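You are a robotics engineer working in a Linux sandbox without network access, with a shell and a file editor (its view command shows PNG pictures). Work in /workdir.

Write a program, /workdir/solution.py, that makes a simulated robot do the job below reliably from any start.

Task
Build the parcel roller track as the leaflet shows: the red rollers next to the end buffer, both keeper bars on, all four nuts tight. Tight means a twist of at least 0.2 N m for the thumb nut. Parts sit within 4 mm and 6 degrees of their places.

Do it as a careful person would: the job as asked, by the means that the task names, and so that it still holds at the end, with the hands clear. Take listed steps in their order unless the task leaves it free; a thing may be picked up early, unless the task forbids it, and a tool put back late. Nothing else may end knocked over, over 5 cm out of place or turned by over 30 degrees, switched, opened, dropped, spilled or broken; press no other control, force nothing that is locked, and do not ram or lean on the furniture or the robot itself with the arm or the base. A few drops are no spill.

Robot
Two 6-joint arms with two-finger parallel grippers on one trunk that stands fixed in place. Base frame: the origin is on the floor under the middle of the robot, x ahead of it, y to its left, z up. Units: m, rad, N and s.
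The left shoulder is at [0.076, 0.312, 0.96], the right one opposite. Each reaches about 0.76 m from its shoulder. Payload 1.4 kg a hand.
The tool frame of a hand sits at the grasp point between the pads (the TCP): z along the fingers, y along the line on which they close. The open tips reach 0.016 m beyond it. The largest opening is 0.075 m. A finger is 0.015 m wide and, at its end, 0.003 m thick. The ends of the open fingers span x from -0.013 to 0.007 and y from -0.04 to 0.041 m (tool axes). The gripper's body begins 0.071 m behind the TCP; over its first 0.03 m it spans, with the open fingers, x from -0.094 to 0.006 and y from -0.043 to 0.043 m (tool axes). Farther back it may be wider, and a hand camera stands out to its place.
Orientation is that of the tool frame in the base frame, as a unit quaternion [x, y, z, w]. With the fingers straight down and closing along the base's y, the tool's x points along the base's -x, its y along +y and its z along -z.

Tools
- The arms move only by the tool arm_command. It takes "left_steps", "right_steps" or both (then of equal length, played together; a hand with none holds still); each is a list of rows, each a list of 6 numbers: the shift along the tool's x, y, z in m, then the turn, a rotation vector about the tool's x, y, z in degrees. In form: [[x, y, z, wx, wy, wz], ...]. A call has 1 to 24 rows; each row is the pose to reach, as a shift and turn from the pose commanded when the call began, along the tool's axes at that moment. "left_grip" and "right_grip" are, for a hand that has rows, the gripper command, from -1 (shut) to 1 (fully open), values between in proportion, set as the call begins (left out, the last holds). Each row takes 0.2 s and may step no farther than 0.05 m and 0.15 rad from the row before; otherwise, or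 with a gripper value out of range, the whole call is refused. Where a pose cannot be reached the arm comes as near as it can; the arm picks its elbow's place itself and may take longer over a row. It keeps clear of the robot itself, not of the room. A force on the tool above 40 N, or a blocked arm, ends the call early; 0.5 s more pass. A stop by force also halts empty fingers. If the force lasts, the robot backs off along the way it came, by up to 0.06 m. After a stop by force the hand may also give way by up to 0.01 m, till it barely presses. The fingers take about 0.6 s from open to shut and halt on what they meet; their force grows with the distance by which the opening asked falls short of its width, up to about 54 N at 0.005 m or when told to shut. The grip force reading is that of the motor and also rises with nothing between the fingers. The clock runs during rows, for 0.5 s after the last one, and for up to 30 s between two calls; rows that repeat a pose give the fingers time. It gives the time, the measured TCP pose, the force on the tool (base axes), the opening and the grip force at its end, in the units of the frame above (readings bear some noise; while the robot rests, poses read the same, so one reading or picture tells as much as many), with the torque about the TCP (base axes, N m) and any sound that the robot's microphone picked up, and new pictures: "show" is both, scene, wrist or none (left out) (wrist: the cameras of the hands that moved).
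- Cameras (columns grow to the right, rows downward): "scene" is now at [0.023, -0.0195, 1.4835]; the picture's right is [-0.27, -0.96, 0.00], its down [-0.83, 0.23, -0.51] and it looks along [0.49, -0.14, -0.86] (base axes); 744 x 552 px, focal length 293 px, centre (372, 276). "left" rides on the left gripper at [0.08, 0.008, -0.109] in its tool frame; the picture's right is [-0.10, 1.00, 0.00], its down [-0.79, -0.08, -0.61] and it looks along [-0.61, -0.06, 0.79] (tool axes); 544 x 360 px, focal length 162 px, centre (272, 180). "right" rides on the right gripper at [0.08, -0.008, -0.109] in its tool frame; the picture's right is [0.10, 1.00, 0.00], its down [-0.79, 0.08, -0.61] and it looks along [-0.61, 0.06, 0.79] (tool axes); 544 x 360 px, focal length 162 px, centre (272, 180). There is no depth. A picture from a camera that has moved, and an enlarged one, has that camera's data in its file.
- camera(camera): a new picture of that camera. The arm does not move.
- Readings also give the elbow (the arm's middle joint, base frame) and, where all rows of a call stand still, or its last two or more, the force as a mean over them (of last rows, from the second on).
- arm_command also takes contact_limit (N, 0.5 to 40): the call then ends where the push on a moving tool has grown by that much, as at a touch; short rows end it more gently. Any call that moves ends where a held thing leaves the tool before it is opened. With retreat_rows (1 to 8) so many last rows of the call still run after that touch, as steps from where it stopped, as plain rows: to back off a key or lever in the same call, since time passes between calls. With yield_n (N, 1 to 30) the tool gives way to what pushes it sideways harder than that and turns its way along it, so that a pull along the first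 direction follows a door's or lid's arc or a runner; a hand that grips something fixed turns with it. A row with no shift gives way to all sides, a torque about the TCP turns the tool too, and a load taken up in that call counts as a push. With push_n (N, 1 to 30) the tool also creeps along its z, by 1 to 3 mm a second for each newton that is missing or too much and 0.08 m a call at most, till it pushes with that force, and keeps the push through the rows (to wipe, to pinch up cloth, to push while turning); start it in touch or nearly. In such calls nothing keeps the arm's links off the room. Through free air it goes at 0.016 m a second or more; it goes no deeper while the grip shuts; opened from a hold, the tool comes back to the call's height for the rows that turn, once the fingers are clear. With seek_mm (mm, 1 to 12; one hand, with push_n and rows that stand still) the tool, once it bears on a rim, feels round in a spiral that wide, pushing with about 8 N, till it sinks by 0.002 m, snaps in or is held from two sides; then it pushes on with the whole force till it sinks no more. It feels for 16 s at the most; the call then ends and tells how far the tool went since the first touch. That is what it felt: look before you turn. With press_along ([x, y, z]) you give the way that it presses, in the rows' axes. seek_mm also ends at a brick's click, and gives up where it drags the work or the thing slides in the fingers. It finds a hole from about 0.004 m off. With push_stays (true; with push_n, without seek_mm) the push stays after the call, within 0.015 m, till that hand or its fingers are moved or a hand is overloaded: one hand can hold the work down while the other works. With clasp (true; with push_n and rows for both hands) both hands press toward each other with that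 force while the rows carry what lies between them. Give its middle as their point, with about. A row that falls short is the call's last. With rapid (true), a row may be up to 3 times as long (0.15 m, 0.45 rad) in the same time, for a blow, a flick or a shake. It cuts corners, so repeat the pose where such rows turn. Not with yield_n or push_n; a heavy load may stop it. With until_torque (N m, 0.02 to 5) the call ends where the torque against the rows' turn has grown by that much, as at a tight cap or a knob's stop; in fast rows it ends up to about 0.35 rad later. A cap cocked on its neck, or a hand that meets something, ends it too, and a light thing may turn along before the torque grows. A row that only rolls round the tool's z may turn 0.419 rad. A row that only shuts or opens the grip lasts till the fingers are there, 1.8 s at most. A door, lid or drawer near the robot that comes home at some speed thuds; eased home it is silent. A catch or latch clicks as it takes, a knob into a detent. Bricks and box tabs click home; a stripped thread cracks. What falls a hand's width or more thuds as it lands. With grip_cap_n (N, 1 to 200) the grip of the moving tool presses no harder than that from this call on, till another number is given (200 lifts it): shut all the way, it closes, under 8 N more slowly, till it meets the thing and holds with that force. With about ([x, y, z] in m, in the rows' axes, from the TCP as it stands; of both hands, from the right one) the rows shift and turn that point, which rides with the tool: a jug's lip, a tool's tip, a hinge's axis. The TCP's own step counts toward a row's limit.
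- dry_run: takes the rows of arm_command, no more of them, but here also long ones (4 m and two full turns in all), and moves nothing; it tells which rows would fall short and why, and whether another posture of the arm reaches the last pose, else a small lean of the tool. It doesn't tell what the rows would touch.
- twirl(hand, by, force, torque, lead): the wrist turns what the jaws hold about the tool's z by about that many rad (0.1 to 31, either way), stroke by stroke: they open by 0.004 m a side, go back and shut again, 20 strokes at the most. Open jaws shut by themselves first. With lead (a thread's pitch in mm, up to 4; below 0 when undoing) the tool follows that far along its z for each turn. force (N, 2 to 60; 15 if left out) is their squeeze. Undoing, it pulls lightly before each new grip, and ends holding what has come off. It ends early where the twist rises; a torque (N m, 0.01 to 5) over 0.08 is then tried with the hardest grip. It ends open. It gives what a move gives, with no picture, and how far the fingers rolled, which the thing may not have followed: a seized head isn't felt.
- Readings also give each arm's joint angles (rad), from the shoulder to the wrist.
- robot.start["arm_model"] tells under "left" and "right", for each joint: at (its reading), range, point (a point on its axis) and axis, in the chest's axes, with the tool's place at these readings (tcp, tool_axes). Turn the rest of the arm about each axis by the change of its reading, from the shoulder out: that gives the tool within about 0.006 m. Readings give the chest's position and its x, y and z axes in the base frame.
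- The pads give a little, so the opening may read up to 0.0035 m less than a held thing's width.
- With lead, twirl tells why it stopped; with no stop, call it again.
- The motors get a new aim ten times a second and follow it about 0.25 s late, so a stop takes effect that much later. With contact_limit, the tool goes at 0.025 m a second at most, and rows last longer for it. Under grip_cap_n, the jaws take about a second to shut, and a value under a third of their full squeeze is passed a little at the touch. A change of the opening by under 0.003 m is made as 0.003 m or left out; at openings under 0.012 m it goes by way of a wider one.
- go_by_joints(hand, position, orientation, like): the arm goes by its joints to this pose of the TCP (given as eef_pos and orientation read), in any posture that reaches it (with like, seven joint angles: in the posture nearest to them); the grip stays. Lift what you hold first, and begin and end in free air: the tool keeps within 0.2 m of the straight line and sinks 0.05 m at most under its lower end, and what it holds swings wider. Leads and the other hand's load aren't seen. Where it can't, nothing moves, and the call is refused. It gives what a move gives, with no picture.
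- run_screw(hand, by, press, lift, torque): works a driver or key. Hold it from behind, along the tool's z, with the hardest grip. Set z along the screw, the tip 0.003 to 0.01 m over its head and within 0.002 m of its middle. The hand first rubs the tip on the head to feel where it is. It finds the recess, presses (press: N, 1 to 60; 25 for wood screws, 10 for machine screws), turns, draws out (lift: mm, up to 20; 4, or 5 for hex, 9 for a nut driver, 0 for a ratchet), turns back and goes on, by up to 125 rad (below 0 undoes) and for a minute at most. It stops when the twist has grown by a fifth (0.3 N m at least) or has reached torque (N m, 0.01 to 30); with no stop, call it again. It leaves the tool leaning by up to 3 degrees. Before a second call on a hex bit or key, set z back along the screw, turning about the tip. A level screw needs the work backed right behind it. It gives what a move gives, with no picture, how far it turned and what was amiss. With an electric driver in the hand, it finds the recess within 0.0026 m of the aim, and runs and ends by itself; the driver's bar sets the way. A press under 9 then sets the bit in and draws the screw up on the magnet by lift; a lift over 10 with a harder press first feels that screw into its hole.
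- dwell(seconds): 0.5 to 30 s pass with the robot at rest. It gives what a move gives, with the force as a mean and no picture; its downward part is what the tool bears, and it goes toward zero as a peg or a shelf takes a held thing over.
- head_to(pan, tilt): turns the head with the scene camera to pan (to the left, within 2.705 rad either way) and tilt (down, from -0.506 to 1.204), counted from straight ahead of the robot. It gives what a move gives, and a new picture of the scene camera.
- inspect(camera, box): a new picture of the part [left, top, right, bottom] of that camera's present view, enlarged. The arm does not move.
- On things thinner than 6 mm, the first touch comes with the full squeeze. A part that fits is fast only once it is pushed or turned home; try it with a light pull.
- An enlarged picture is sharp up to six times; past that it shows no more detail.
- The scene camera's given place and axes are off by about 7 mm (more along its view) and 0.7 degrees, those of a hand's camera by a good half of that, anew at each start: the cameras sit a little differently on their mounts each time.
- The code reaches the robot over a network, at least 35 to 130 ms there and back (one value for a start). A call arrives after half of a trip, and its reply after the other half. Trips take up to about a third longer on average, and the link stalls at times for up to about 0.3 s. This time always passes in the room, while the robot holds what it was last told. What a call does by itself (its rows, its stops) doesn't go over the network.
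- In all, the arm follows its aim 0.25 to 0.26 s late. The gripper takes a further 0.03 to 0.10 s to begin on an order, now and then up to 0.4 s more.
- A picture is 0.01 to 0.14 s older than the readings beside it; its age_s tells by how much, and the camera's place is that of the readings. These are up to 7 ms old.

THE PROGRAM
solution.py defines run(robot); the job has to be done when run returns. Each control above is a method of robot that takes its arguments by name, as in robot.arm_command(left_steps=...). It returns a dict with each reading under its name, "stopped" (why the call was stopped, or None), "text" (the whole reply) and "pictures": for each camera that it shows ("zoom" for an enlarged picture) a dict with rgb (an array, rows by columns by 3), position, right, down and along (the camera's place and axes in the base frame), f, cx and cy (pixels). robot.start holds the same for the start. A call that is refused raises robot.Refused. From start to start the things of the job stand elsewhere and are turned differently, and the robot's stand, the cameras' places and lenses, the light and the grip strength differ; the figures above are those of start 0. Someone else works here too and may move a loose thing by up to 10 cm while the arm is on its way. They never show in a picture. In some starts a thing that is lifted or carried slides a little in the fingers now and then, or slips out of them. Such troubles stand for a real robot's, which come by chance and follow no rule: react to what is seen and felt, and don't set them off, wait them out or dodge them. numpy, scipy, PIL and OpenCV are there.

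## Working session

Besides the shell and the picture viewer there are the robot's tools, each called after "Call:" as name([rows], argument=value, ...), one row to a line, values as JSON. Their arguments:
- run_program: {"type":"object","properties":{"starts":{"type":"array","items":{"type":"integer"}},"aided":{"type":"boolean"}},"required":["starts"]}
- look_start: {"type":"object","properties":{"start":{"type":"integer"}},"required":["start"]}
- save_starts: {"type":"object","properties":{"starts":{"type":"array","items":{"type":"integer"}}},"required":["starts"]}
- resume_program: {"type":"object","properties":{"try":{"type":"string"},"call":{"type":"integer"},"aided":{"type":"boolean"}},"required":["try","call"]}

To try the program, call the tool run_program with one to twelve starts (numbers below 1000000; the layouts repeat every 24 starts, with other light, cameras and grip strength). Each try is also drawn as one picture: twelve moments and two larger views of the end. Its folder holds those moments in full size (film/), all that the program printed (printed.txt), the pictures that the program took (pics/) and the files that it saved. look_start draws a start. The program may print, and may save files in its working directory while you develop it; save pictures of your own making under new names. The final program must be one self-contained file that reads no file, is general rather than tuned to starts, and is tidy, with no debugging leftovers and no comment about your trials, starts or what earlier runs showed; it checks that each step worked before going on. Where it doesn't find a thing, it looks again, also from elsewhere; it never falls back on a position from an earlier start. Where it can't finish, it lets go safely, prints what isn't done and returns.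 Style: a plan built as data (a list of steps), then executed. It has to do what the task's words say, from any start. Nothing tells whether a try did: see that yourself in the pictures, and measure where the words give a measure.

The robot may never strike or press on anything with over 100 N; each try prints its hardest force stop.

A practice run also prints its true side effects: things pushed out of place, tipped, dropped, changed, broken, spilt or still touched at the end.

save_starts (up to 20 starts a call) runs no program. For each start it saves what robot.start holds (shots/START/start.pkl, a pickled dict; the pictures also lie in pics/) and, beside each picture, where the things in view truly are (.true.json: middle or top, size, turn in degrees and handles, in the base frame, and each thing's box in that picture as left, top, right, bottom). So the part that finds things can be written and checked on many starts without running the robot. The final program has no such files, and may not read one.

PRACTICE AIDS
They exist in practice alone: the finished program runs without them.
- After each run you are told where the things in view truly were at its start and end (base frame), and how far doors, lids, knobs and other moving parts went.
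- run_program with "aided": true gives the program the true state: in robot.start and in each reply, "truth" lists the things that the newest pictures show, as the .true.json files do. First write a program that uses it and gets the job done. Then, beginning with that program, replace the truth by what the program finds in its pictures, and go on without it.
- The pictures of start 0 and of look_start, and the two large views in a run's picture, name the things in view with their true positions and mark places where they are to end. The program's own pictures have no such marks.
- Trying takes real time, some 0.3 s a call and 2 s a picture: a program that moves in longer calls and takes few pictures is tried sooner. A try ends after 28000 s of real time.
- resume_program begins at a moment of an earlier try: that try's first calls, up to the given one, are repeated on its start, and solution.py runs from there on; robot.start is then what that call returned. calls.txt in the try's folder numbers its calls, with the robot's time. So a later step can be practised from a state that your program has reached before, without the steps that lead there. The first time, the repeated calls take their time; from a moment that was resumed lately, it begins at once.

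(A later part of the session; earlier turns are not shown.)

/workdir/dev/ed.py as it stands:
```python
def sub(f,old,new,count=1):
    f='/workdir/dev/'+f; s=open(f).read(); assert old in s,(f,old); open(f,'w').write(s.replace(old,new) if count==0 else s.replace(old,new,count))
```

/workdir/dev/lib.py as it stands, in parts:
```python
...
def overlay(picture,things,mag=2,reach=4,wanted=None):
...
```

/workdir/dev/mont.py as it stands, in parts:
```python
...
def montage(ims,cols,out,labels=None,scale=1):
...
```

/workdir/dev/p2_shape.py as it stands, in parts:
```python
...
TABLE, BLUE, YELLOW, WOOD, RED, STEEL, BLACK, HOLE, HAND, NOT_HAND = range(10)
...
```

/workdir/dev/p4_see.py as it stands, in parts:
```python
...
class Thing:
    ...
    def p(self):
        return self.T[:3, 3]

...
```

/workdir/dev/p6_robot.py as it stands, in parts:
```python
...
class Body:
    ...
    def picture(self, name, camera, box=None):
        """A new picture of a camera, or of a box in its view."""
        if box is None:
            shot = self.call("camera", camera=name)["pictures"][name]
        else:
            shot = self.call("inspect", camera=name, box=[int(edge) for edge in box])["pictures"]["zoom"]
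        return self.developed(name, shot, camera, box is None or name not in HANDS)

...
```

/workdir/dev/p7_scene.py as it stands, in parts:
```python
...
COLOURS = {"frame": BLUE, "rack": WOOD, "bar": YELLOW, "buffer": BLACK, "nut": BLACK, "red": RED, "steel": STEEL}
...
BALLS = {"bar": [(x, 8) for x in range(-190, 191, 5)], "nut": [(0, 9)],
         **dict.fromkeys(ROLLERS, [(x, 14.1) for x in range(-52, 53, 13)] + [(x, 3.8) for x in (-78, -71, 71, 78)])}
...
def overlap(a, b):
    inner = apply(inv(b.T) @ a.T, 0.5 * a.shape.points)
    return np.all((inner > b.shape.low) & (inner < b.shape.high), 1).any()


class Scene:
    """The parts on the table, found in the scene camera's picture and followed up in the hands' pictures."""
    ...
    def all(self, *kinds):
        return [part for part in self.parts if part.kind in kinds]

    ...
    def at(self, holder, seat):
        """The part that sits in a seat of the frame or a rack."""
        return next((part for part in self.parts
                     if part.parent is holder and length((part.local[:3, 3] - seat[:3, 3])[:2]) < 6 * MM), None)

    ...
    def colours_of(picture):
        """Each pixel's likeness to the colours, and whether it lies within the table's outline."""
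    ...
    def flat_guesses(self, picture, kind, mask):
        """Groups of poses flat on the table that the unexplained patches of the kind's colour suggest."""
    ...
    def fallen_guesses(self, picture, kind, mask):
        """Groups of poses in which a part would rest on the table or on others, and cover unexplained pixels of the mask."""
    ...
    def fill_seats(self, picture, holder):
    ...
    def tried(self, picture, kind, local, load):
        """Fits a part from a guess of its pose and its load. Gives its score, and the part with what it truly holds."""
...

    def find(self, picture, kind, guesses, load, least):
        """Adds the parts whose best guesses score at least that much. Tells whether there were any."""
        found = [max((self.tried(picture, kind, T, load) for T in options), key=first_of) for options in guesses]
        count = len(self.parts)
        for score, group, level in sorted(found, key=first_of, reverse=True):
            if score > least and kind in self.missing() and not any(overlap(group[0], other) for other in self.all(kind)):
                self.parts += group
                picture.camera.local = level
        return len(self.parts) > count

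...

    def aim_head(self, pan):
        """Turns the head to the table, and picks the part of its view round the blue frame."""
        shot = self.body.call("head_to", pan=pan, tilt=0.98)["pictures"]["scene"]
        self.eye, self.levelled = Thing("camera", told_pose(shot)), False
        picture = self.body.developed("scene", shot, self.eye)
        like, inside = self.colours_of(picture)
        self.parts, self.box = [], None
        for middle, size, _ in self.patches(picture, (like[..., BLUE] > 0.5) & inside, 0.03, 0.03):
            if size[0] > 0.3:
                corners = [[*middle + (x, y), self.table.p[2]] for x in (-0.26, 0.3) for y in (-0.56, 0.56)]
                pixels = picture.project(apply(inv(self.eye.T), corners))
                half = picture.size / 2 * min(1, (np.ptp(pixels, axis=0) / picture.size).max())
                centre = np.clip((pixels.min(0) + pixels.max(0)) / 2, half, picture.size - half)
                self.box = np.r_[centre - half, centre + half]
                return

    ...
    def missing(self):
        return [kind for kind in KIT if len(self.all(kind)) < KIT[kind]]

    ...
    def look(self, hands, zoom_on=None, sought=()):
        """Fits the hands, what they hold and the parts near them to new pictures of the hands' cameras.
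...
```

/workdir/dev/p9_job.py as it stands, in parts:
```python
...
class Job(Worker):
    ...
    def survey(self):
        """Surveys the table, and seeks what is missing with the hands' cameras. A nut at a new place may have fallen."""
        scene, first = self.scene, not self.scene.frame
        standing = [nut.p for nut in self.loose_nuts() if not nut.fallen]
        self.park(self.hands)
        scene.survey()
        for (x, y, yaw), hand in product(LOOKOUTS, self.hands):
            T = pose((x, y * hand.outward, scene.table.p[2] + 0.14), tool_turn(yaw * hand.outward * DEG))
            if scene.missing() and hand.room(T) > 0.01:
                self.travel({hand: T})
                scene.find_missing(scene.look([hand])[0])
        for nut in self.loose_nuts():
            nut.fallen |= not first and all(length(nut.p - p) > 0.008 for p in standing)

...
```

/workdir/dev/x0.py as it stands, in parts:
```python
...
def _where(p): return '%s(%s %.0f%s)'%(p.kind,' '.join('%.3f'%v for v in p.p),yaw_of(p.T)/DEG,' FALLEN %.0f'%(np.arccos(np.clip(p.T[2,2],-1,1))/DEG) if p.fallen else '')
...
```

```bash
cd /workdir/dev && export OMP_NUM_THREADS=1 OPENBLAS_NUM_THREADS=1; cat > e_tmp.py <<'E'
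from ed import sub
s=open('p7_scene.py').read()
a=s.index('    def find(self'); b=s.index('    def aim_head(')
s=s[:a]+'''    def good_trials(self, picture, kind, guesses, least, load=()):
        """The best trial of each group of guesses, where it scores at least that much."""
        trials = [max((self.tried(picture, kind, T, load) for T in group), key=first_of) for group in guesses]
        return sorted((trial for trial in trials if trial[0] > least), key=first_of, reverse=True)

    def find_flat(self, picture, kind, mask, earlier):
        """Adds the missing parts of a kind that lie flat. What can fall is, after the first time, sought only where it was."""
        load = [(part.kind, part.local, part.seat) for part in earlier if part.parent.kind == kind == "frame"]
        count = None
        while kind in self.missing() and count != len(self.parts):
            count = len(self.parts)
            guesses = [[part.local] for part in earlier if part.kind == kind and part.parent is self.table]
            if not (earlier and kind in BALLS):
                guesses += islice(self.flat_guesses(picture, kind, mask), 8)
            for _, group, level in self.good_trials(picture, kind, guesses, 0.6 if kind in BALLS else 0.4, load):
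                if kind in self.missing() and not any(overlap(group[0], other) for other in self.all(kind)):
                    self.parts += group
                    picture.camera.local = level

    def find_fallen(self, picture, kind, mask):
        """Adds the missing parts of a kind wherever they lie. Of rival poses, the one that explains the most wins."""
        while kind in self.missing():
            guesses = [*islice(self.flat_guesses(picture, kind, mask), 6), *islice(self.fallen_guesses(picture, kind, mask), 6)]
            found = [(score * np.sqrt(part.sought), part) for score, (part,), _ in self.good_trials(picture, kind, guesses, 0.35)
                     if not any(overlap(part, other) for other in self.all(kind))]
            if not found:
                return
            self.parts.append(max(found, key=first_of)[1])

    def find_missing(self, picture, earlier):
        """Adds the missing parts that the picture shows. What the earlier frame held is checked and kept."""
        like, inside = self.colours_of(picture)
        masks = {kind: (like[..., colour] > 0.5) & inside for kind, colour in COLOURS.items()}
        for kind in COLOURS:
            self.find_flat(picture, kind, masks[kind], earlier)
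        if self.frame:
            for kind in BALLS:
                self.find_fallen(picture, kind, masks[kind])
            for holder in self.all("frame", "rack"):
                self.fill_seats(picture, holder)

'''+s[b:]
open('p7_scene.py','w').write(s)
sub('p9_job.py','scene.find_missing(scene.look([hand])[0])','scene.find_missing(scene.look([hand])[0], list(scene.parts))')
E
python3 e_tmp.py; cat > t_x.py <<'E'
from rp import *
from rp import _time
import sys
old=Scene.good_trials
def gt(s,picture,kind,guesses,least,load=()):
    r=old(s,picture,kind,guesses,0 if least==0.35 else least,load)
    if least==0.35:
        for sc,g,_ in r[:8]: print('     %.2f'%sc,_where(g[0]),g[0].seen,g[0].sought)
    return [x for x in r if x[0]>least]
Scene.good_trials=gt
from rp import _where
ims=[]
for spec in sys.argv[1:]:
    run,s,c=map(int,spec.split(':'))
    j=at(run,s,c); t=_time.time()
    try: j.scene.survey()
    except End as e: print(e)
    print('%.1f s'%(_time.time()-t))
    ims.append(overlay(j.shots[-1],j.scene.things,mag=1.3))
montage(ims,min(2,len(ims)),'/tmp/m.png')
E
cp t_x.py t_fall.py; python3 t_fall.py 27:51:231 24:33:648 24:27:234 27:56:335
```

```text
     0.99 bar(0.555 -0.094 0.821 90 FALLEN 4) 249 249
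     0.97 bar(0.582 -0.103 0.785 84 FALLEN 10) 227 233
     0.97 bar(0.611 -0.127 0.748 91) 216 222
     0.95 bar(0.611 -0.083 0.748 91) 215 224
     0.93 bar(0.611 -0.098 0.748 91) 207 221
     0.89 bar(0.610 -0.068 0.749 91) 199 217
     0.88 bar(0.580 -0.080 0.788 99 FALLEN 11) 207 229
 232    0.0 survey missing [] frame(0.476 -0.114 0.740 -90) rack(0.551 0.213 0.740 94) rack(0.539 -0.484 0.740 97) buffer(0.678 -0.267 0.765 138) nut(0.377 -0.360 0.749 166) nut(0.332 -0.455 0.749 122) nut(0.406 0.239 0.749 38) nut(0.348 0.148 0.749 5) bar(0.555 -0.094 0.821 90 FALLEN 4) | load ste red ste ste ste ste red ste bar
6.0 s
     0.30 nut(0.472 -0.598 0.776 39 FALLEN 92) 11 22
     0.29 nut(0.527 0.071 0.771 -135 FALLEN 89) 9 15
     0.28 nut(0.460 -0.530 0.776 -136 FALLEN 87) 11 21
     0.25 nut(0.465 -0.566 0.777 41 FALLEN 91) 8 19
     0.25 nut(0.665 0.132 0.776 0 FALLEN 92) 9 22
     0.25 nut(0.479 -0.613 0.776 -180 FALLEN 178) 19 32
     0.18 nut(0.441 0.110 0.749 103) 15 37
     0.08 nut(0.518 -0.774 0.749 146) 2 2
 649    0.0 survey missing ['nut'] frame(0.438 -0.218 0.740 -90) rack(0.578 0.168 0.740 116) rack(0.554 -0.546 0.740 98) buffer(0.677 -0.311 0.765 177) | load ste red ste ste ste ste red ste bar bar nut nut nut
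5.9 s
     0.40 nut(0.468 -0.543 0.776 23 FALLEN 91) 18 27
     0.31 nut(0.451 -0.419 0.770 43 FALLEN 95) 20 36
     0.31 nut(0.619 0.160 0.769 45 FALLEN 93) 9 19
     0.28 nut(0.465 0.192 0.768 1 FALLEN 95) 10 22
     0.25 nut(0.462 -0.498 0.777 37 FALLEN 90) 9 21
     0.25 nut(0.454 -0.461 0.775 43 FALLEN 91) 11 24
     0.13 nut(0.408 -0.390 0.749 99) 13 42
 235    0.0 survey missing [] frame(0.474 -0.103 0.740 -89) rack(0.553 0.222 0.740 94) rack(0.547 -0.474 0.740 98) bar(0.355 -0.101 0.748 88) buffer(0.685 -0.256 0.765 138) nut(0.340 -0.446 0.749 121) nut(0.408 0.247 0.749 31) nut(0.351 0.157 0.749 6) nut(0.468 -0.543 0.776 23 FALLEN 91) | load ste red ste ste ste ste red ste bar
5.5 s
     0.83 nut(0.380 -0.456 0.749 129) 40 40
     0.83 nut(0.380 -0.456 0.749 0) 42 42
     0.34 nut(0.595 0.127 0.770 -90 FALLEN 93) 15 18
     0.32 nut(0.452 -0.548 0.770 -135 FALLEN 91) 13 22
     0.29 nut(0.459 -0.460 0.773 -0 FALLEN 91) 10 22
     0.29 nut(0.451 -0.539 0.777 38 FALLEN 92) 11 22
     0.17 nut(0.461 -0.412 0.769 -92 FALLEN 93) 6 14
 336    0.0 survey missing [] frame(0.459 -0.150 0.740 -89) rack(0.523 0.179 0.740 99) rack(0.543 -0.489 0.740 86) buffer(0.655 -0.314 0.765 -165) nut(0.399 0.115 0.749 5) nut(0.372 -0.509 0.749 123) nut(0.380 -0.456 0.749 0) | load ste red ste ste ste red ste ste bar bar nut
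5.6 s
```

View /tmp/m.png

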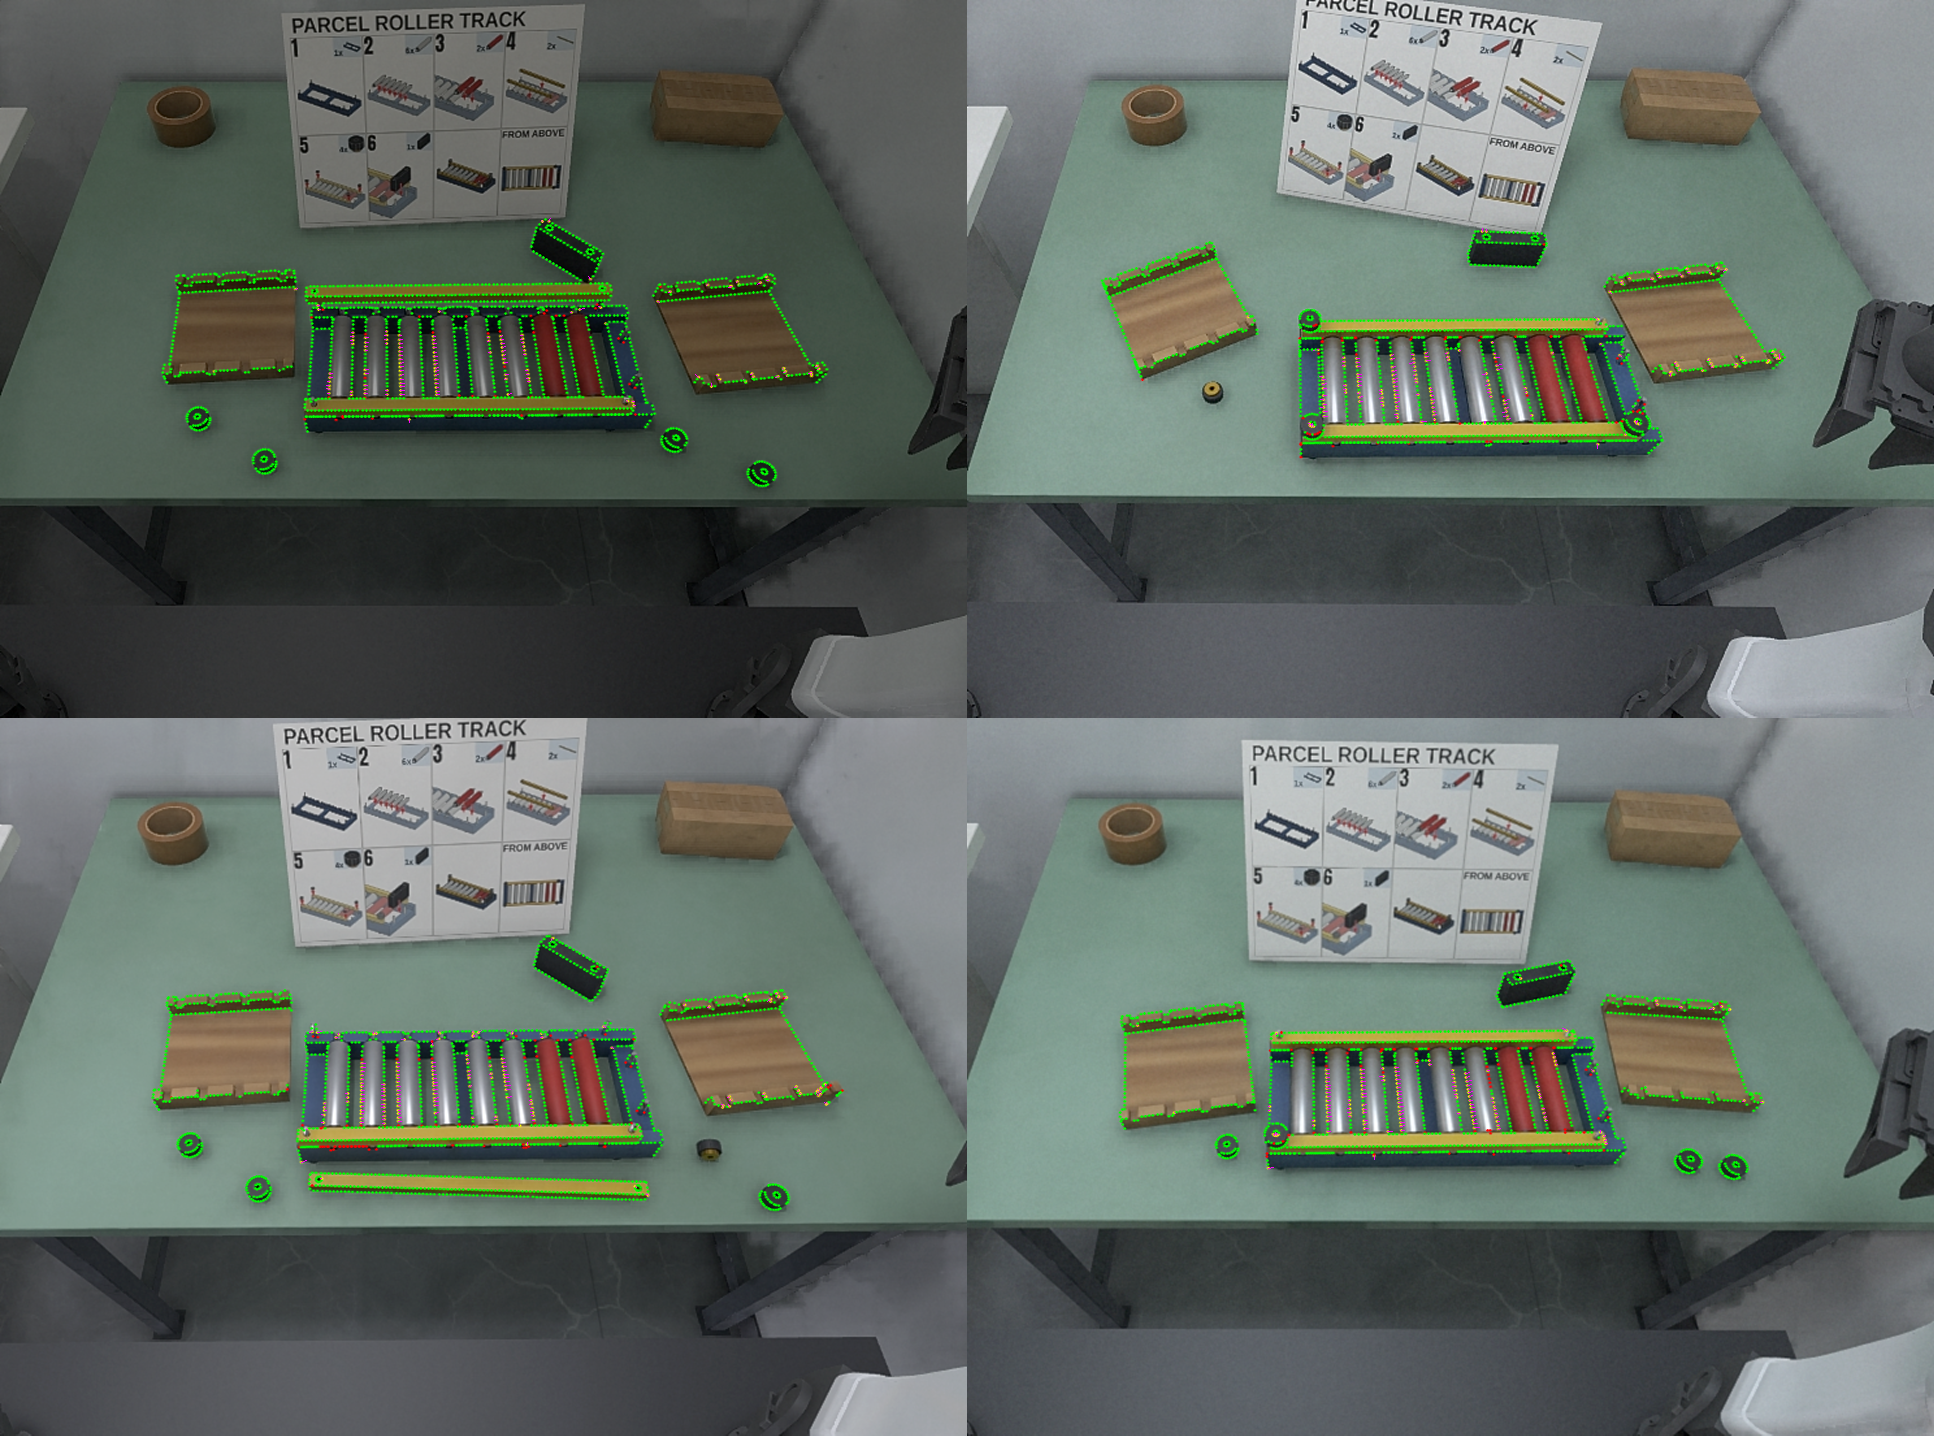

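```bash
cd /workdir/dev && export OMP_NUM_THREADS=1 OPENBLAS_NUM_THREADS=1; cat > t_x.py <<'E'
from rp import *
ims=[]
for run,s,c,(u,v) in ((24,33,648,(1212-967,391)),(24,27,234,(709,1150-718))):
    j=at(run,s,c); p=j.body.picture('scene',j.scene.eye,j.scene.box); like,inside=j.scene.colours_of(p)
    u,v=int(u/1.3),int(v/1.3); w=np.s_[v-14:v+14,u-14:u+14]
    for im in [p.rgb[w]]+[np.dstack([like[w][...,k]*255]*3) for k in (YELLOW,WOOD,BLACK,TABLE)]:
        ims.append(cv2.resize(im.astype(np.uint8),None,fx=7,fy=7,interpolation=cv2.INTER_NEAREST))
montage(ims,5,'/tmp/m.png')
E
python3 t_x.py
```

```text
(no output)
```

View /tmp/m.png

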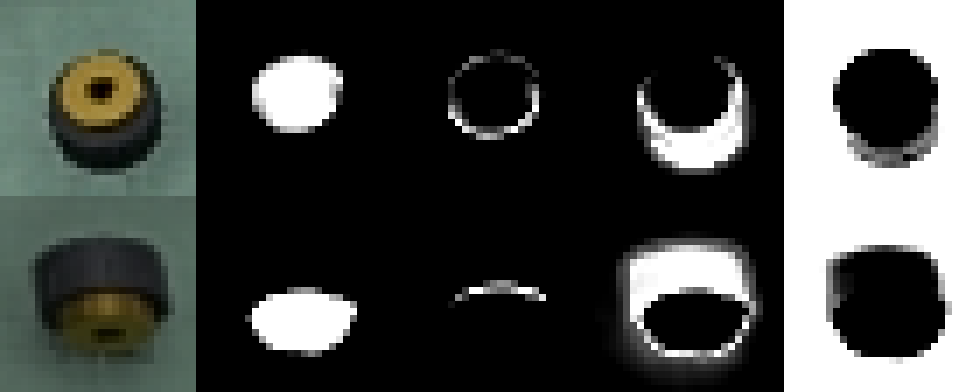

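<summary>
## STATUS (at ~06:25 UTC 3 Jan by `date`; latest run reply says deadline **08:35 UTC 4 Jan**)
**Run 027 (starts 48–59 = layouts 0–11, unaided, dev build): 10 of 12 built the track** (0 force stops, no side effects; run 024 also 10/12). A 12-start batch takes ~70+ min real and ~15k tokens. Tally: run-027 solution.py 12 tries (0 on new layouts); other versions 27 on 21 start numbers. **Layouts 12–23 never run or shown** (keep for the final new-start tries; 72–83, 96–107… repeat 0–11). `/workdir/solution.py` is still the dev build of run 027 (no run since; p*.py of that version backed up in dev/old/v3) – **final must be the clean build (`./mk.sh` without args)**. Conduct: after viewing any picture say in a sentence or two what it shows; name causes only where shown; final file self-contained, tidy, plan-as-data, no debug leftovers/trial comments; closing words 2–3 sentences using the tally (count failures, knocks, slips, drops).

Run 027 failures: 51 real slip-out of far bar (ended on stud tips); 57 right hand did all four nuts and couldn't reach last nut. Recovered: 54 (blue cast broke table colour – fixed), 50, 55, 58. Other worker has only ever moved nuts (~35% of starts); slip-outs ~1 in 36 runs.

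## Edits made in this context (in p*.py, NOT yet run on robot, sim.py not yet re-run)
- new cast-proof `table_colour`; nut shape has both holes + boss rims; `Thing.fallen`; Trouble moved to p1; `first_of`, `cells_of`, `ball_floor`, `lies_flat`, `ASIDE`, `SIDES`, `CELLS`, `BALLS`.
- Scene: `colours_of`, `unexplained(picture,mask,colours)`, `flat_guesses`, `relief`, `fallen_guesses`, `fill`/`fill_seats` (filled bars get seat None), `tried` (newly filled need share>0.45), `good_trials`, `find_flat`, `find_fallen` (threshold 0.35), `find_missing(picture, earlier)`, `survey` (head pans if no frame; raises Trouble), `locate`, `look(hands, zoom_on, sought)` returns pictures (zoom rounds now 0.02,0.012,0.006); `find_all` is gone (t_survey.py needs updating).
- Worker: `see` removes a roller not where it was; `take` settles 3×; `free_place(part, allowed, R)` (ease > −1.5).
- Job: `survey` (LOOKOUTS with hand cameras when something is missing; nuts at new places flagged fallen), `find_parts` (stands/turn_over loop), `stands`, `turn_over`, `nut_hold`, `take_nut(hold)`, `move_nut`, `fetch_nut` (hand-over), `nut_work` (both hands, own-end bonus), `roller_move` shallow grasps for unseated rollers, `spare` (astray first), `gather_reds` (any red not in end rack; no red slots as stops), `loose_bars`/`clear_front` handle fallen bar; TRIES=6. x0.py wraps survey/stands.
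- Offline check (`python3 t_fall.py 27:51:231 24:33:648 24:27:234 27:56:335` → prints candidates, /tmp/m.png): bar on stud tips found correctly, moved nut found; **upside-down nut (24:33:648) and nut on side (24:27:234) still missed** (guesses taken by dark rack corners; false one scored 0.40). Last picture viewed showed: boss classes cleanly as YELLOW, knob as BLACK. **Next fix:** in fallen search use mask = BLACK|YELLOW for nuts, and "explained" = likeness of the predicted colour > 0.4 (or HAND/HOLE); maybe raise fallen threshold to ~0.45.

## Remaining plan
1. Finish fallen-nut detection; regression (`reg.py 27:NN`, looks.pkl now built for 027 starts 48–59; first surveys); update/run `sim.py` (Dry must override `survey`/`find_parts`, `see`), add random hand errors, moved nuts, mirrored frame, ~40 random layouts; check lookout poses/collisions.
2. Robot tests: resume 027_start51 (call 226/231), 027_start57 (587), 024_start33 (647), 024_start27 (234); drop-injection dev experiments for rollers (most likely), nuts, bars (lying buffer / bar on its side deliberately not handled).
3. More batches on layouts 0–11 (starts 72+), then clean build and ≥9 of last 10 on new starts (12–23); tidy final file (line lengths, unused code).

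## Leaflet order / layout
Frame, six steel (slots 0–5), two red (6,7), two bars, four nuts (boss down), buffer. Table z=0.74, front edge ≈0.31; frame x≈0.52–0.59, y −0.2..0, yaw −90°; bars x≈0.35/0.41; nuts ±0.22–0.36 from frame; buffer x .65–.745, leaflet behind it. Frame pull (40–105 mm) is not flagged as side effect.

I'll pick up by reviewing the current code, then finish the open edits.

```bash
cd /workdir/dev; wc -l p*.py; cat mk.sh; ls
```

```text
    75 p1_geom.py
   160 p2_shape.py
   112 p3_parts.py
   253 p4_see.py
    60 p5_arm.py
   160 p6_robot.py
   435 p7_scene.py
   265 p8_moves.py
   500 p9_job.py
    47 pa_run.py
  2067 total
#!/bin/bash
# mk.sh [experiment.py [state.pkl]]: builds ../solution.py
cd /workdir/dev
if [ -n "$1" ]; then cat p[0-9a]_*.py x0.py $1 > ../solution.py; else cat p[0-9a]_*.py > ../solution.py; fi
if [ -n "$2" ]; then python3 -c "
import base64,zlib
print('RESUME=%r'%base64.b64encode(zlib.compress(open('$2','rb').read())).decode())" >> ../solution.py; fi
python3 -c "import ast;ast.parse(open('/workdir/solution.py').read())"
mkdir -p builds; cp ../solution.py builds/after_$(ls ../runs | cut -c1-3 | sort | tail -1).py
an1.pkl
an1.py
an2.py
base0.py
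builds
cal1.py
cal2.pkl
cal2.py
cal3.py
cal4.pkl
cal4.py
col.py
colours.pkl
dry.py
e0.py
e1.py
e10.py
e11.py
e12.py
e13.py
e14.py
e15.py
e16.py
e2.py
e3.py
e4.py
e5.py
e6.py
e7.py
e8.py
e9.py
e_tmp.py
ed.py
kin0.py
lib.py
looks.py
looks_all.pkl
mk.sh
models0.py
mont.py
old
p1_geom.py
p2_shape.py
p3_parts.py
p4_see.py
p5_arm.py
p6_robot.py
p7_scene.py
p8_moves.py
p9_job.py
pa_run.py
reg.py
replay.py
rp.py
sim.py
t_a.py
t_b.py
t_c.py
t_d.py
t_e.py
t_f.py
t_fall.py
t_g.py
t_h.py
t_i.py
t_j.py
t_k.py
t_l.py
t_m.py
t_n.py
t_o.py
t_p.py
t_plan.py
t_q.py
t_r.py
t_survey.py
t_x.py
worlds.pkl
x0.py
```

```bash
cd /workdir/dev; cat p1_geom.py p2_shape.py p3_parts.py
```

```text
from itertools import islice, product

import cv2
import numpy as np
from scipy.ndimage import grey_dilation
from scipy.spatial.transform import Rotation

MM = 0.001
DEG = np.pi / 180
EX, EY, EZ = np.eye(3)
HANDS = ("left", "right")


class Trouble(Exception):
    """A step did not go as planned."""


# ---------------------------------------------------------------- rigid motions (4 x 4 matrices)

def unit(v):
    v = np.asarray(v, float)
    return v / np.maximum(np.linalg.norm(v, axis=-1, keepdims=True), 1e-12)


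def turn(rotvec):
    return Rotation.from_rotvec(rotvec).as_matrix()


def turn_of(R):
    return Rotation.from_matrix(R[:3, :3]).as_rotvec()


def pose(p=(0, 0, 0), R=np.eye(3)):
    T = np.eye(4)
    T[:3, :3], T[:3, 3] = R[:3, :3], p
    return T


def flat_pose(p, yaw):
    return pose(p, turn(EZ * yaw))


def inv(T):
    return pose(-T[:3, :3].T @ T[:3, 3], T[:3, :3].T)


def apply(T, points):
    return np.asarray(points, float) @ T[:3, :3].T + T[:3, 3]


def shifted(T, shift):
    return pose(T[:3, 3] + shift, T)


def nudged(T, step):
    """T shifted by step[:3] and turned about its own origin by step[3:], both in the outer axes."""
    return pose(T[:3, 3] + step[:3], turn(step[3:]) @ T[:3, :3])


def gap(A, B):
    """The step that takes pose A to pose B."""
    return np.r_[B[:3, 3] - A[:3, 3], turn_of(B[:3, :3] @ A[:3, :3].T)]


def yaw_of(T):
    return np.arctan2(T[1, 0], T[0, 0])


def wrap(angle, period=2 * np.pi):
    return (angle + period / 2) % period - period / 2


def length(v):
    return float(np.linalg.norm(v))


# ---------------------------------------------------------------- shapes

TABLE, BLUE, YELLOW, WOOD, RED, STEEL, BLACK, HOLE, HAND, NOT_HAND = range(10)


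class Shape:
    """A rigid thing made of convex blocks and round pieces, with points along its edges (sizes given in mm)."""

    SPACING = 1.5 * MM
    FACES = 10

    def __init__(self, ribbed=False):
        self.ribbed = ribbed        # its round pieces have no clean outline
        self.planes, self.block_colours, self.rounds, self.holes = [], [], [], []
        self.points, self.tangents, self.corners = [], [], []

    def line(self, a, b):
        n = max(1, int(length(b - a) / self.SPACING))
        self.points.append(a + np.outer((np.arange(n) + 0.5) / n, b - a))
        self.tangents.append(np.tile(unit(b - a), (n, 1)))

    def circle(self, centre, axis, radius):
        e1 = unit(np.cross(axis, EX if abs(axis[0]) < 0.9 else EY))
        e2 = np.cross(axis, e1)
        a = np.linspace(0, 2 * np.pi, max(24, int(radius * 2 * np.pi / MM)), endpoint=False)[:, None]
        self.points.append(centre + radius * (np.cos(a) * e1 + np.sin(a) * e2))
        self.tangents.append(np.cos(a) * e2 - np.sin(a) * e1)

    def block(self, colour, near, far, edges_above=-np.inf):
        """The convex body between two matching polygons; edges that lie wholly below edges_above are not used."""
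        near, far = np.array(near, float) * MM, np.array(far, float) * MM
        n, middle = len(near), (near.mean(0) + far.mean(0)) / 2
        faces = [near[:3], far[:3]] + [np.array([near[i], near[(i + 1) % n], far[i]]) for i in range(n)]
        planes = []
        for a, b, c in faces:
            normal = unit(np.cross(b - a, c - a))
            normal *= np.sign(normal @ (a - middle))
            planes.append(np.r_[normal, normal @ a])
        self.planes.append(planes + planes[:1] * (self.FACES - len(planes)))
        self.block_colours.append(colour)
        self.corners += [near, far]
        for i in range(n):
            for a, b in ((near[i], near[i - 1]), (far[i], far[i - 1]), (near[i], far[i])):
                if max(a[2], b[2]) > edges_above * MM:
                    self.line(a, b)

    def wall(self, colour, outline, y, edges_above=-np.inf):
        """An outline in x and z, drawn out from y[0] to y[1]."""
        self.block(colour, *([(x, side, z) for x, z in outline] for side in y), edges_above)

    def box(self, colour, x, y, z, edges_above=-np.inf):
        self.wall(colour, [(x[0], z[0]), (x[1], z[0]), (x[1], z[1]), (x[0], z[1])], y, edges_above)

    def round(self, colour, a, b, radius, end_radius=None, rims=(True, True)):
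        a, b = np.array(a, float) * MM, np.array(b, float) * MM
        radii = radius * MM, (end_radius or radius) * MM
        self.rounds.append((a, b, *radii, colour))
        spread = max(radii) * np.sqrt(1 - unit(b - a) ** 2)
        self.corners += [np.array([p + s * spread for p in (a, b) for s in (-1, 1)])]
        for centre, r, wanted in zip((a, b), radii, rims):
            if wanted:
                self.circle(centre, unit(b - a), r)

    def hole(self, centre, radius):
        """The mouth of a hole along z."""
        self.holes.append((np.array(centre, float) * MM, radius * MM))
        self.circle(self.holes[-1][0], EZ, radius * MM)

    def done(self):
        self.planes = np.array(self.planes).reshape(-1, self.FACES, 4)
        self.block_colours = np.array(self.block_colours, int)
        self.points, self.tangents = np.vstack(self.points), np.vstack(self.tangents)
        corners = np.vstack(self.corners)
        self.low, self.high = corners.min(0), corners.max(0)
        return self

    def edges(self, eye):
        """Points and tangents of all edges, with the outlines of the round pieces as seen from eye."""
        points, tangents = [self.points], [self.tangents]
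        for a, b, r0, r1, _ in () if self.ribbed else self.rounds:
            axis = unit(b - a)
            out = eye - a - axis * ((eye - a) @ axis)
            along = (eye - a) @ axis / length(b - a)
            cos = (r0 + (r1 - r0) * along) / max(length(out), 1e-9)
            n = int(length(b - a) / self.SPACING)
            if abs(cos) < 1 and n:
                for side in (-1, 1):
                    radial = unit(out) * cos + side * np.cross(axis, unit(out)) * np.sqrt(1 - cos ** 2)
                    p, q = a + r0 * radial, b + r1 * radial
                    points.append(p + np.outer((np.arange(n) + 0.5) / n, q - p))
                    tangents.append(np.tile(unit(q - p), (n, 1)))
        return np.vstack(points), np.vstack(tangents)

    def cast(self, eye, rays):
        """Where the rays from eye first meet the shape: distance, colour and normal."""
        depth, colour, normal = np.full(len(rays), np.inf), np.zeros(len(rays), int), np.zeros((len(rays), 3))
        safe = np.where(np.abs(rays) < 1e-9, 1e-9, rays)
        t0, t1 = (self.low - eye) / safe, (self.high - eye) / safe
        near = np.flatnonzero(np.maximum(np.minimum(t0, t1).max(1), 0) <= np.maximum(t0, t1).min(1) + 1e-6)
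        if not len(near):
            return depth, colour, normal
        d, rows = rays[near], np.arange(len(near))

        def keep(t, c, n):
            better = t < depth[near]
            i = near[better]
            depth[i], colour[i], normal[i] = t[better], np.broadcast_to(c, t.shape)[better], n[better]

        if len(self.planes):
            normals = self.planes[..., :3].transpose(1, 0, 2)
            room = (self.planes[..., 3] - self.planes[..., :3] @ eye).T[:, None, :].astype(np.float32)
            speed = (d @ normals.transpose(0, 2, 1)).astype(np.float32)
            t = room / np.where(np.abs(speed) < 1e-9, 1e-9, speed)
            entries = np.where(speed <= -1e-9, t, -np.inf)
            enter, leave = entries.max(0), np.where(speed > -1e-9, t, np.inf).min(0)
            enter = np.where((enter < leave) & (enter > 0), enter, np.inf)
            block = enter.argmin(1)
            keep(enter[rows, block], self.block_colours[block], normals[entries[:, rows, block].argmax(0), block])
        for a, b, r0, r1, c in self.rounds:
            axis, size, o = unit(b - a), length(b - a), eye - a
            slope, oa, da = (r1 - r0) / size, o @ axis, d @ axis
            oc, dc, r = o - oa * axis, d - np.outer(da, axis), r0 + slope * oa
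            qa, qb, qc = (dc ** 2).sum(1) - (slope * da) ** 2, dc @ oc - r * slope * da, oc @ oc - r ** 2
            disc = qb ** 2 - qa * qc
            t = (-qb - np.sqrt(np.maximum(disc, 0))) / np.where(np.abs(qa) < 1e-12, 1e-12, qa)
            h = oa + t * da
            keep(np.where((disc > 0) & (t > 0) & (h >= 0) & (h <= size), t, np.inf), c,
                 unit(unit(oc + t[:, None] * dc) - slope * axis))
            if not 0 <= oa <= size:
                level, radius, facing = (0, r0, -axis) if oa < 0 else (size, r1, axis)
                t = (level - oa) / np.where(np.abs(da) < 1e-9, 1e-9, da)
                inside = np.linalg.norm(oc + t[:, None] * dc, axis=1) < radius
                keep(np.where(inside & (t > 0), t, np.inf), c, np.tile(facing, (len(d), 1)))
        hit = near[np.isfinite(depth[near])]
        for centre, radius in self.holes:
            spot = eye + rays[hit] * depth[hit, None] - centre
            colour[hit[(np.hypot(spot[:, 0], spot[:, 1]) < radius) & (np.abs(spot[:, 2]) < 0.2 * MM)]] = HOLE
        return depth, colour, normal

    def distance(self, points):
        """About how far each point is outside the shape (below 0: inside)."""
        best = np.full(len(points), np.inf)
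        if len(self.planes):
            best = (self.planes[..., :3] @ points.T - self.planes[..., 3:]).max(1).min(0)
        for a, b, r0, r1, _ in self.rounds:
            along = (points - a) @ unit(b - a)
            out = np.linalg.norm(points - a - np.outer(along, unit(b - a)), axis=1) - max(r0, r1)
            best = np.minimum(best, np.maximum(out, np.maximum(-along, along - length(b - a))))
        return best

    def comb(self, colour, x, y, z, slots, slot_width, slot_floor, bevel):
        """A rail along x with bevelled slots across its top."""
        self.box(colour, x, y, (z[0], slot_floor), z[0])
        ends = [x[0]] + [s + side * slot_width / 2 for s in slots for side in (-1, 1)] + [x[1]]
        for a, b in zip(ends[::2], ends[1::2]):
            rise = [(b, z[1])] if b == x[1] else [(b, z[1] - bevel[1]), (b - bevel[0], z[1])]
            fall = [(a, z[1])] if a == x[0] else [(a + bevel[0], z[1]), (a, z[1] - bevel[1])]
            self.wall(colour, [(a, slot_floor), (b, slot_floor)] + rise + fall, y, slot_floor)


# ---------------------------------------------------------------- the kit (sizes in mm)

SLOTS = -171.5 + 45 * np.arange(8)          # along the frame, towards the end buffer
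STUDS = (-201, 173)
RAIL_Y, RAIL_TOP, SLOT_FLOOR, AXLE_Z, STUD_TOP = 75, 45, 36, 40, 74
PIN_X, PIN_Y, PIN_TOP, TIE_TOP = 201.3, 35, 58, 30
TIES = ((-214, -189, 18), (-26.5, -1.5, 18), (188.5, 214, TIE_TOP))
RACK_SLOTS, RACK_AXLE_Z = 45 * (np.arange(4) - 1.5), 24.7
BAR_HOLE = 187


def frame_shape():
    s = Shape()
    for side in (-1, 1):
        y = side * RAIL_Y
        s.comb(BLUE, (-214, 214), (y - 8, y + 8), (4, RAIL_TOP), SLOTS, 9, SLOT_FLOOR, (2, 2))
        for x in STUDS:
            s.round(STEEL, (x, y, RAIL_TOP), (x, y, STUD_TOP - 0.5), 2.9, rims=(False, False))
        s.round(STEEL, (PIN_X, side * PIN_Y, TIE_TOP), (PIN_X, side * PIN_Y, PIN_TOP - 1), 4, rims=(False, False))
    for *x, top in TIES:
        s.box(BLUE, x, (8 - RAIL_Y, RAIL_Y - 8), (4, top), 4)
    return s.done()


def rack_shape():
    s = Shape()
    s.box(WOOD, (-84, 84), (-69, 69), (0, 6), 0)
    for y in ((-83, -69), (69, 83)):
        s.comb(WOOD, (-84, 84), y, (0, 28), RACK_SLOTS, 10, 20.7, (1.5, 1.5))
    return s.done()


def roller_shape(colour):
    s = Shape()
    s.round(colour, (0, -61.2, 0), (0, 61.2, 0), 14.1)
    for side in (-1, 1):
        s.round(BLACK, (0, side * 61.2, 0), (0, side * 64.6, 0), 14.1, 12.7, rims=(False, True))
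        s.round(STEEL, (0, side * 64.6, 0), (0, side * 81.7, 0), 3.8, rims=(False, True))
    return s.done()


def bar_shape():
    s = Shape()
    s.box(YELLOW, (-198, 198), (-8, 8), (-8, 8))
    for x in (-BAR_HOLE, BAR_HOLE):
        s.hole((x, 0, 8), 3.5)
    return s.done()


def buffer_shape():
    s = Shape()
    s.box(BLACK, (-10.7, 10.7), (-50, 50), (-25, 25))
    for y in (-PIN_Y, PIN_Y):
        s.hole((0, y, 25), 4.8)
    return s.done()


def nut_shape():
    s = Shape(ribbed=True)
    s.round(BLACK, (0, 0, -3.9), (0, 0, 9), 13.1)
    s.round(YELLOW, (0, 0, -9), (0, 0, -3.9), 9.2)
    for z in (-9, 9):
        s.hole((0, 0, z), 3.3)
    return s.done()


# A finger of a shut hand, in the tool's axes: at each z, its span in x and in y.
FINGER = np.array([(16, 6.5, -4.8, 0.1, 2.8), (2.9, 6.3, -16.4, 0.05, 5.2), (-11.2, 6.7, -29, 0.9, 7.6),
                   (-27.2, 6.5, -44.6, 2.2, 14.35), (-47.1, 6.4, -54, 2.2, 22.7), (-66.5, 5.4, -52.1, 3.3, 29)])


def finger_shape(side):
    sections = [[(x, side * y, z) for x, y in ((near, pad), (far, pad), (far, back), (near, back))]
                for z, near, far, pad, back in FINGER]
    s = Shape()
    for a, b in zip(sections, sections[1:]):
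        s.block(HAND, a, b)
    return s.done()


def gripper_shape():
    s = Shape()
    s.box(HAND, (-96, 8), (-50, 50), (-101, -64))
    s.round(HAND, (-44, 0, -101), (-44, 0, -210), 40)
    s.round(HAND, (-10, 0, -150), (85, 0, -125), 8)
    return s.done()


def finger_skin():
    points = []
    for z in range(16, -69, -4):
        near, _, pad, back = (np.interp(-z, -FINGER[:, 0], column) for column in FINGER.T[1:])
        far = np.interp(-z, (-16, 71), (-4.8, -94))
        points += [(x, y, z) for x in np.linspace(near, far, int((near - far) / 6) + 2) for y in (pad, back)]
        points.append((far, (pad + back) / 2, z))
    return np.array(points) * MM


def hand_skin(opening):
    """Points all over the parts of a hand that come near the work: fingers, gripper and camera."""
    finger = FINGER_SKIN + EY * opening / 2
    return np.vstack([finger, finger * (1, -1, 1), GRIPPER_SKIN])


FINGER_SKIN = finger_skin()
GRIPPER_SKIN = MM * np.array([(x, y, -70) for x in range(-96, 9, 13) for y in range(-45, 46, 15)]
                             + [(x, y, z) for x, z in ((96, -97), (80, -109), (110, -115)) for y in range(-30, 31, 10)])
SHAPES = {"frame": frame_shape(), "rack": rack_shape(), "steel": roller_shape(STEEL), "red": roller_shape(RED),
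          "bar": bar_shape(), "buffer": buffer_shape(), "nut": nut_shape(), "hand": gripper_shape()}
FINGERS = {side: finger_shape(side) for side in (-1, 1)}
```

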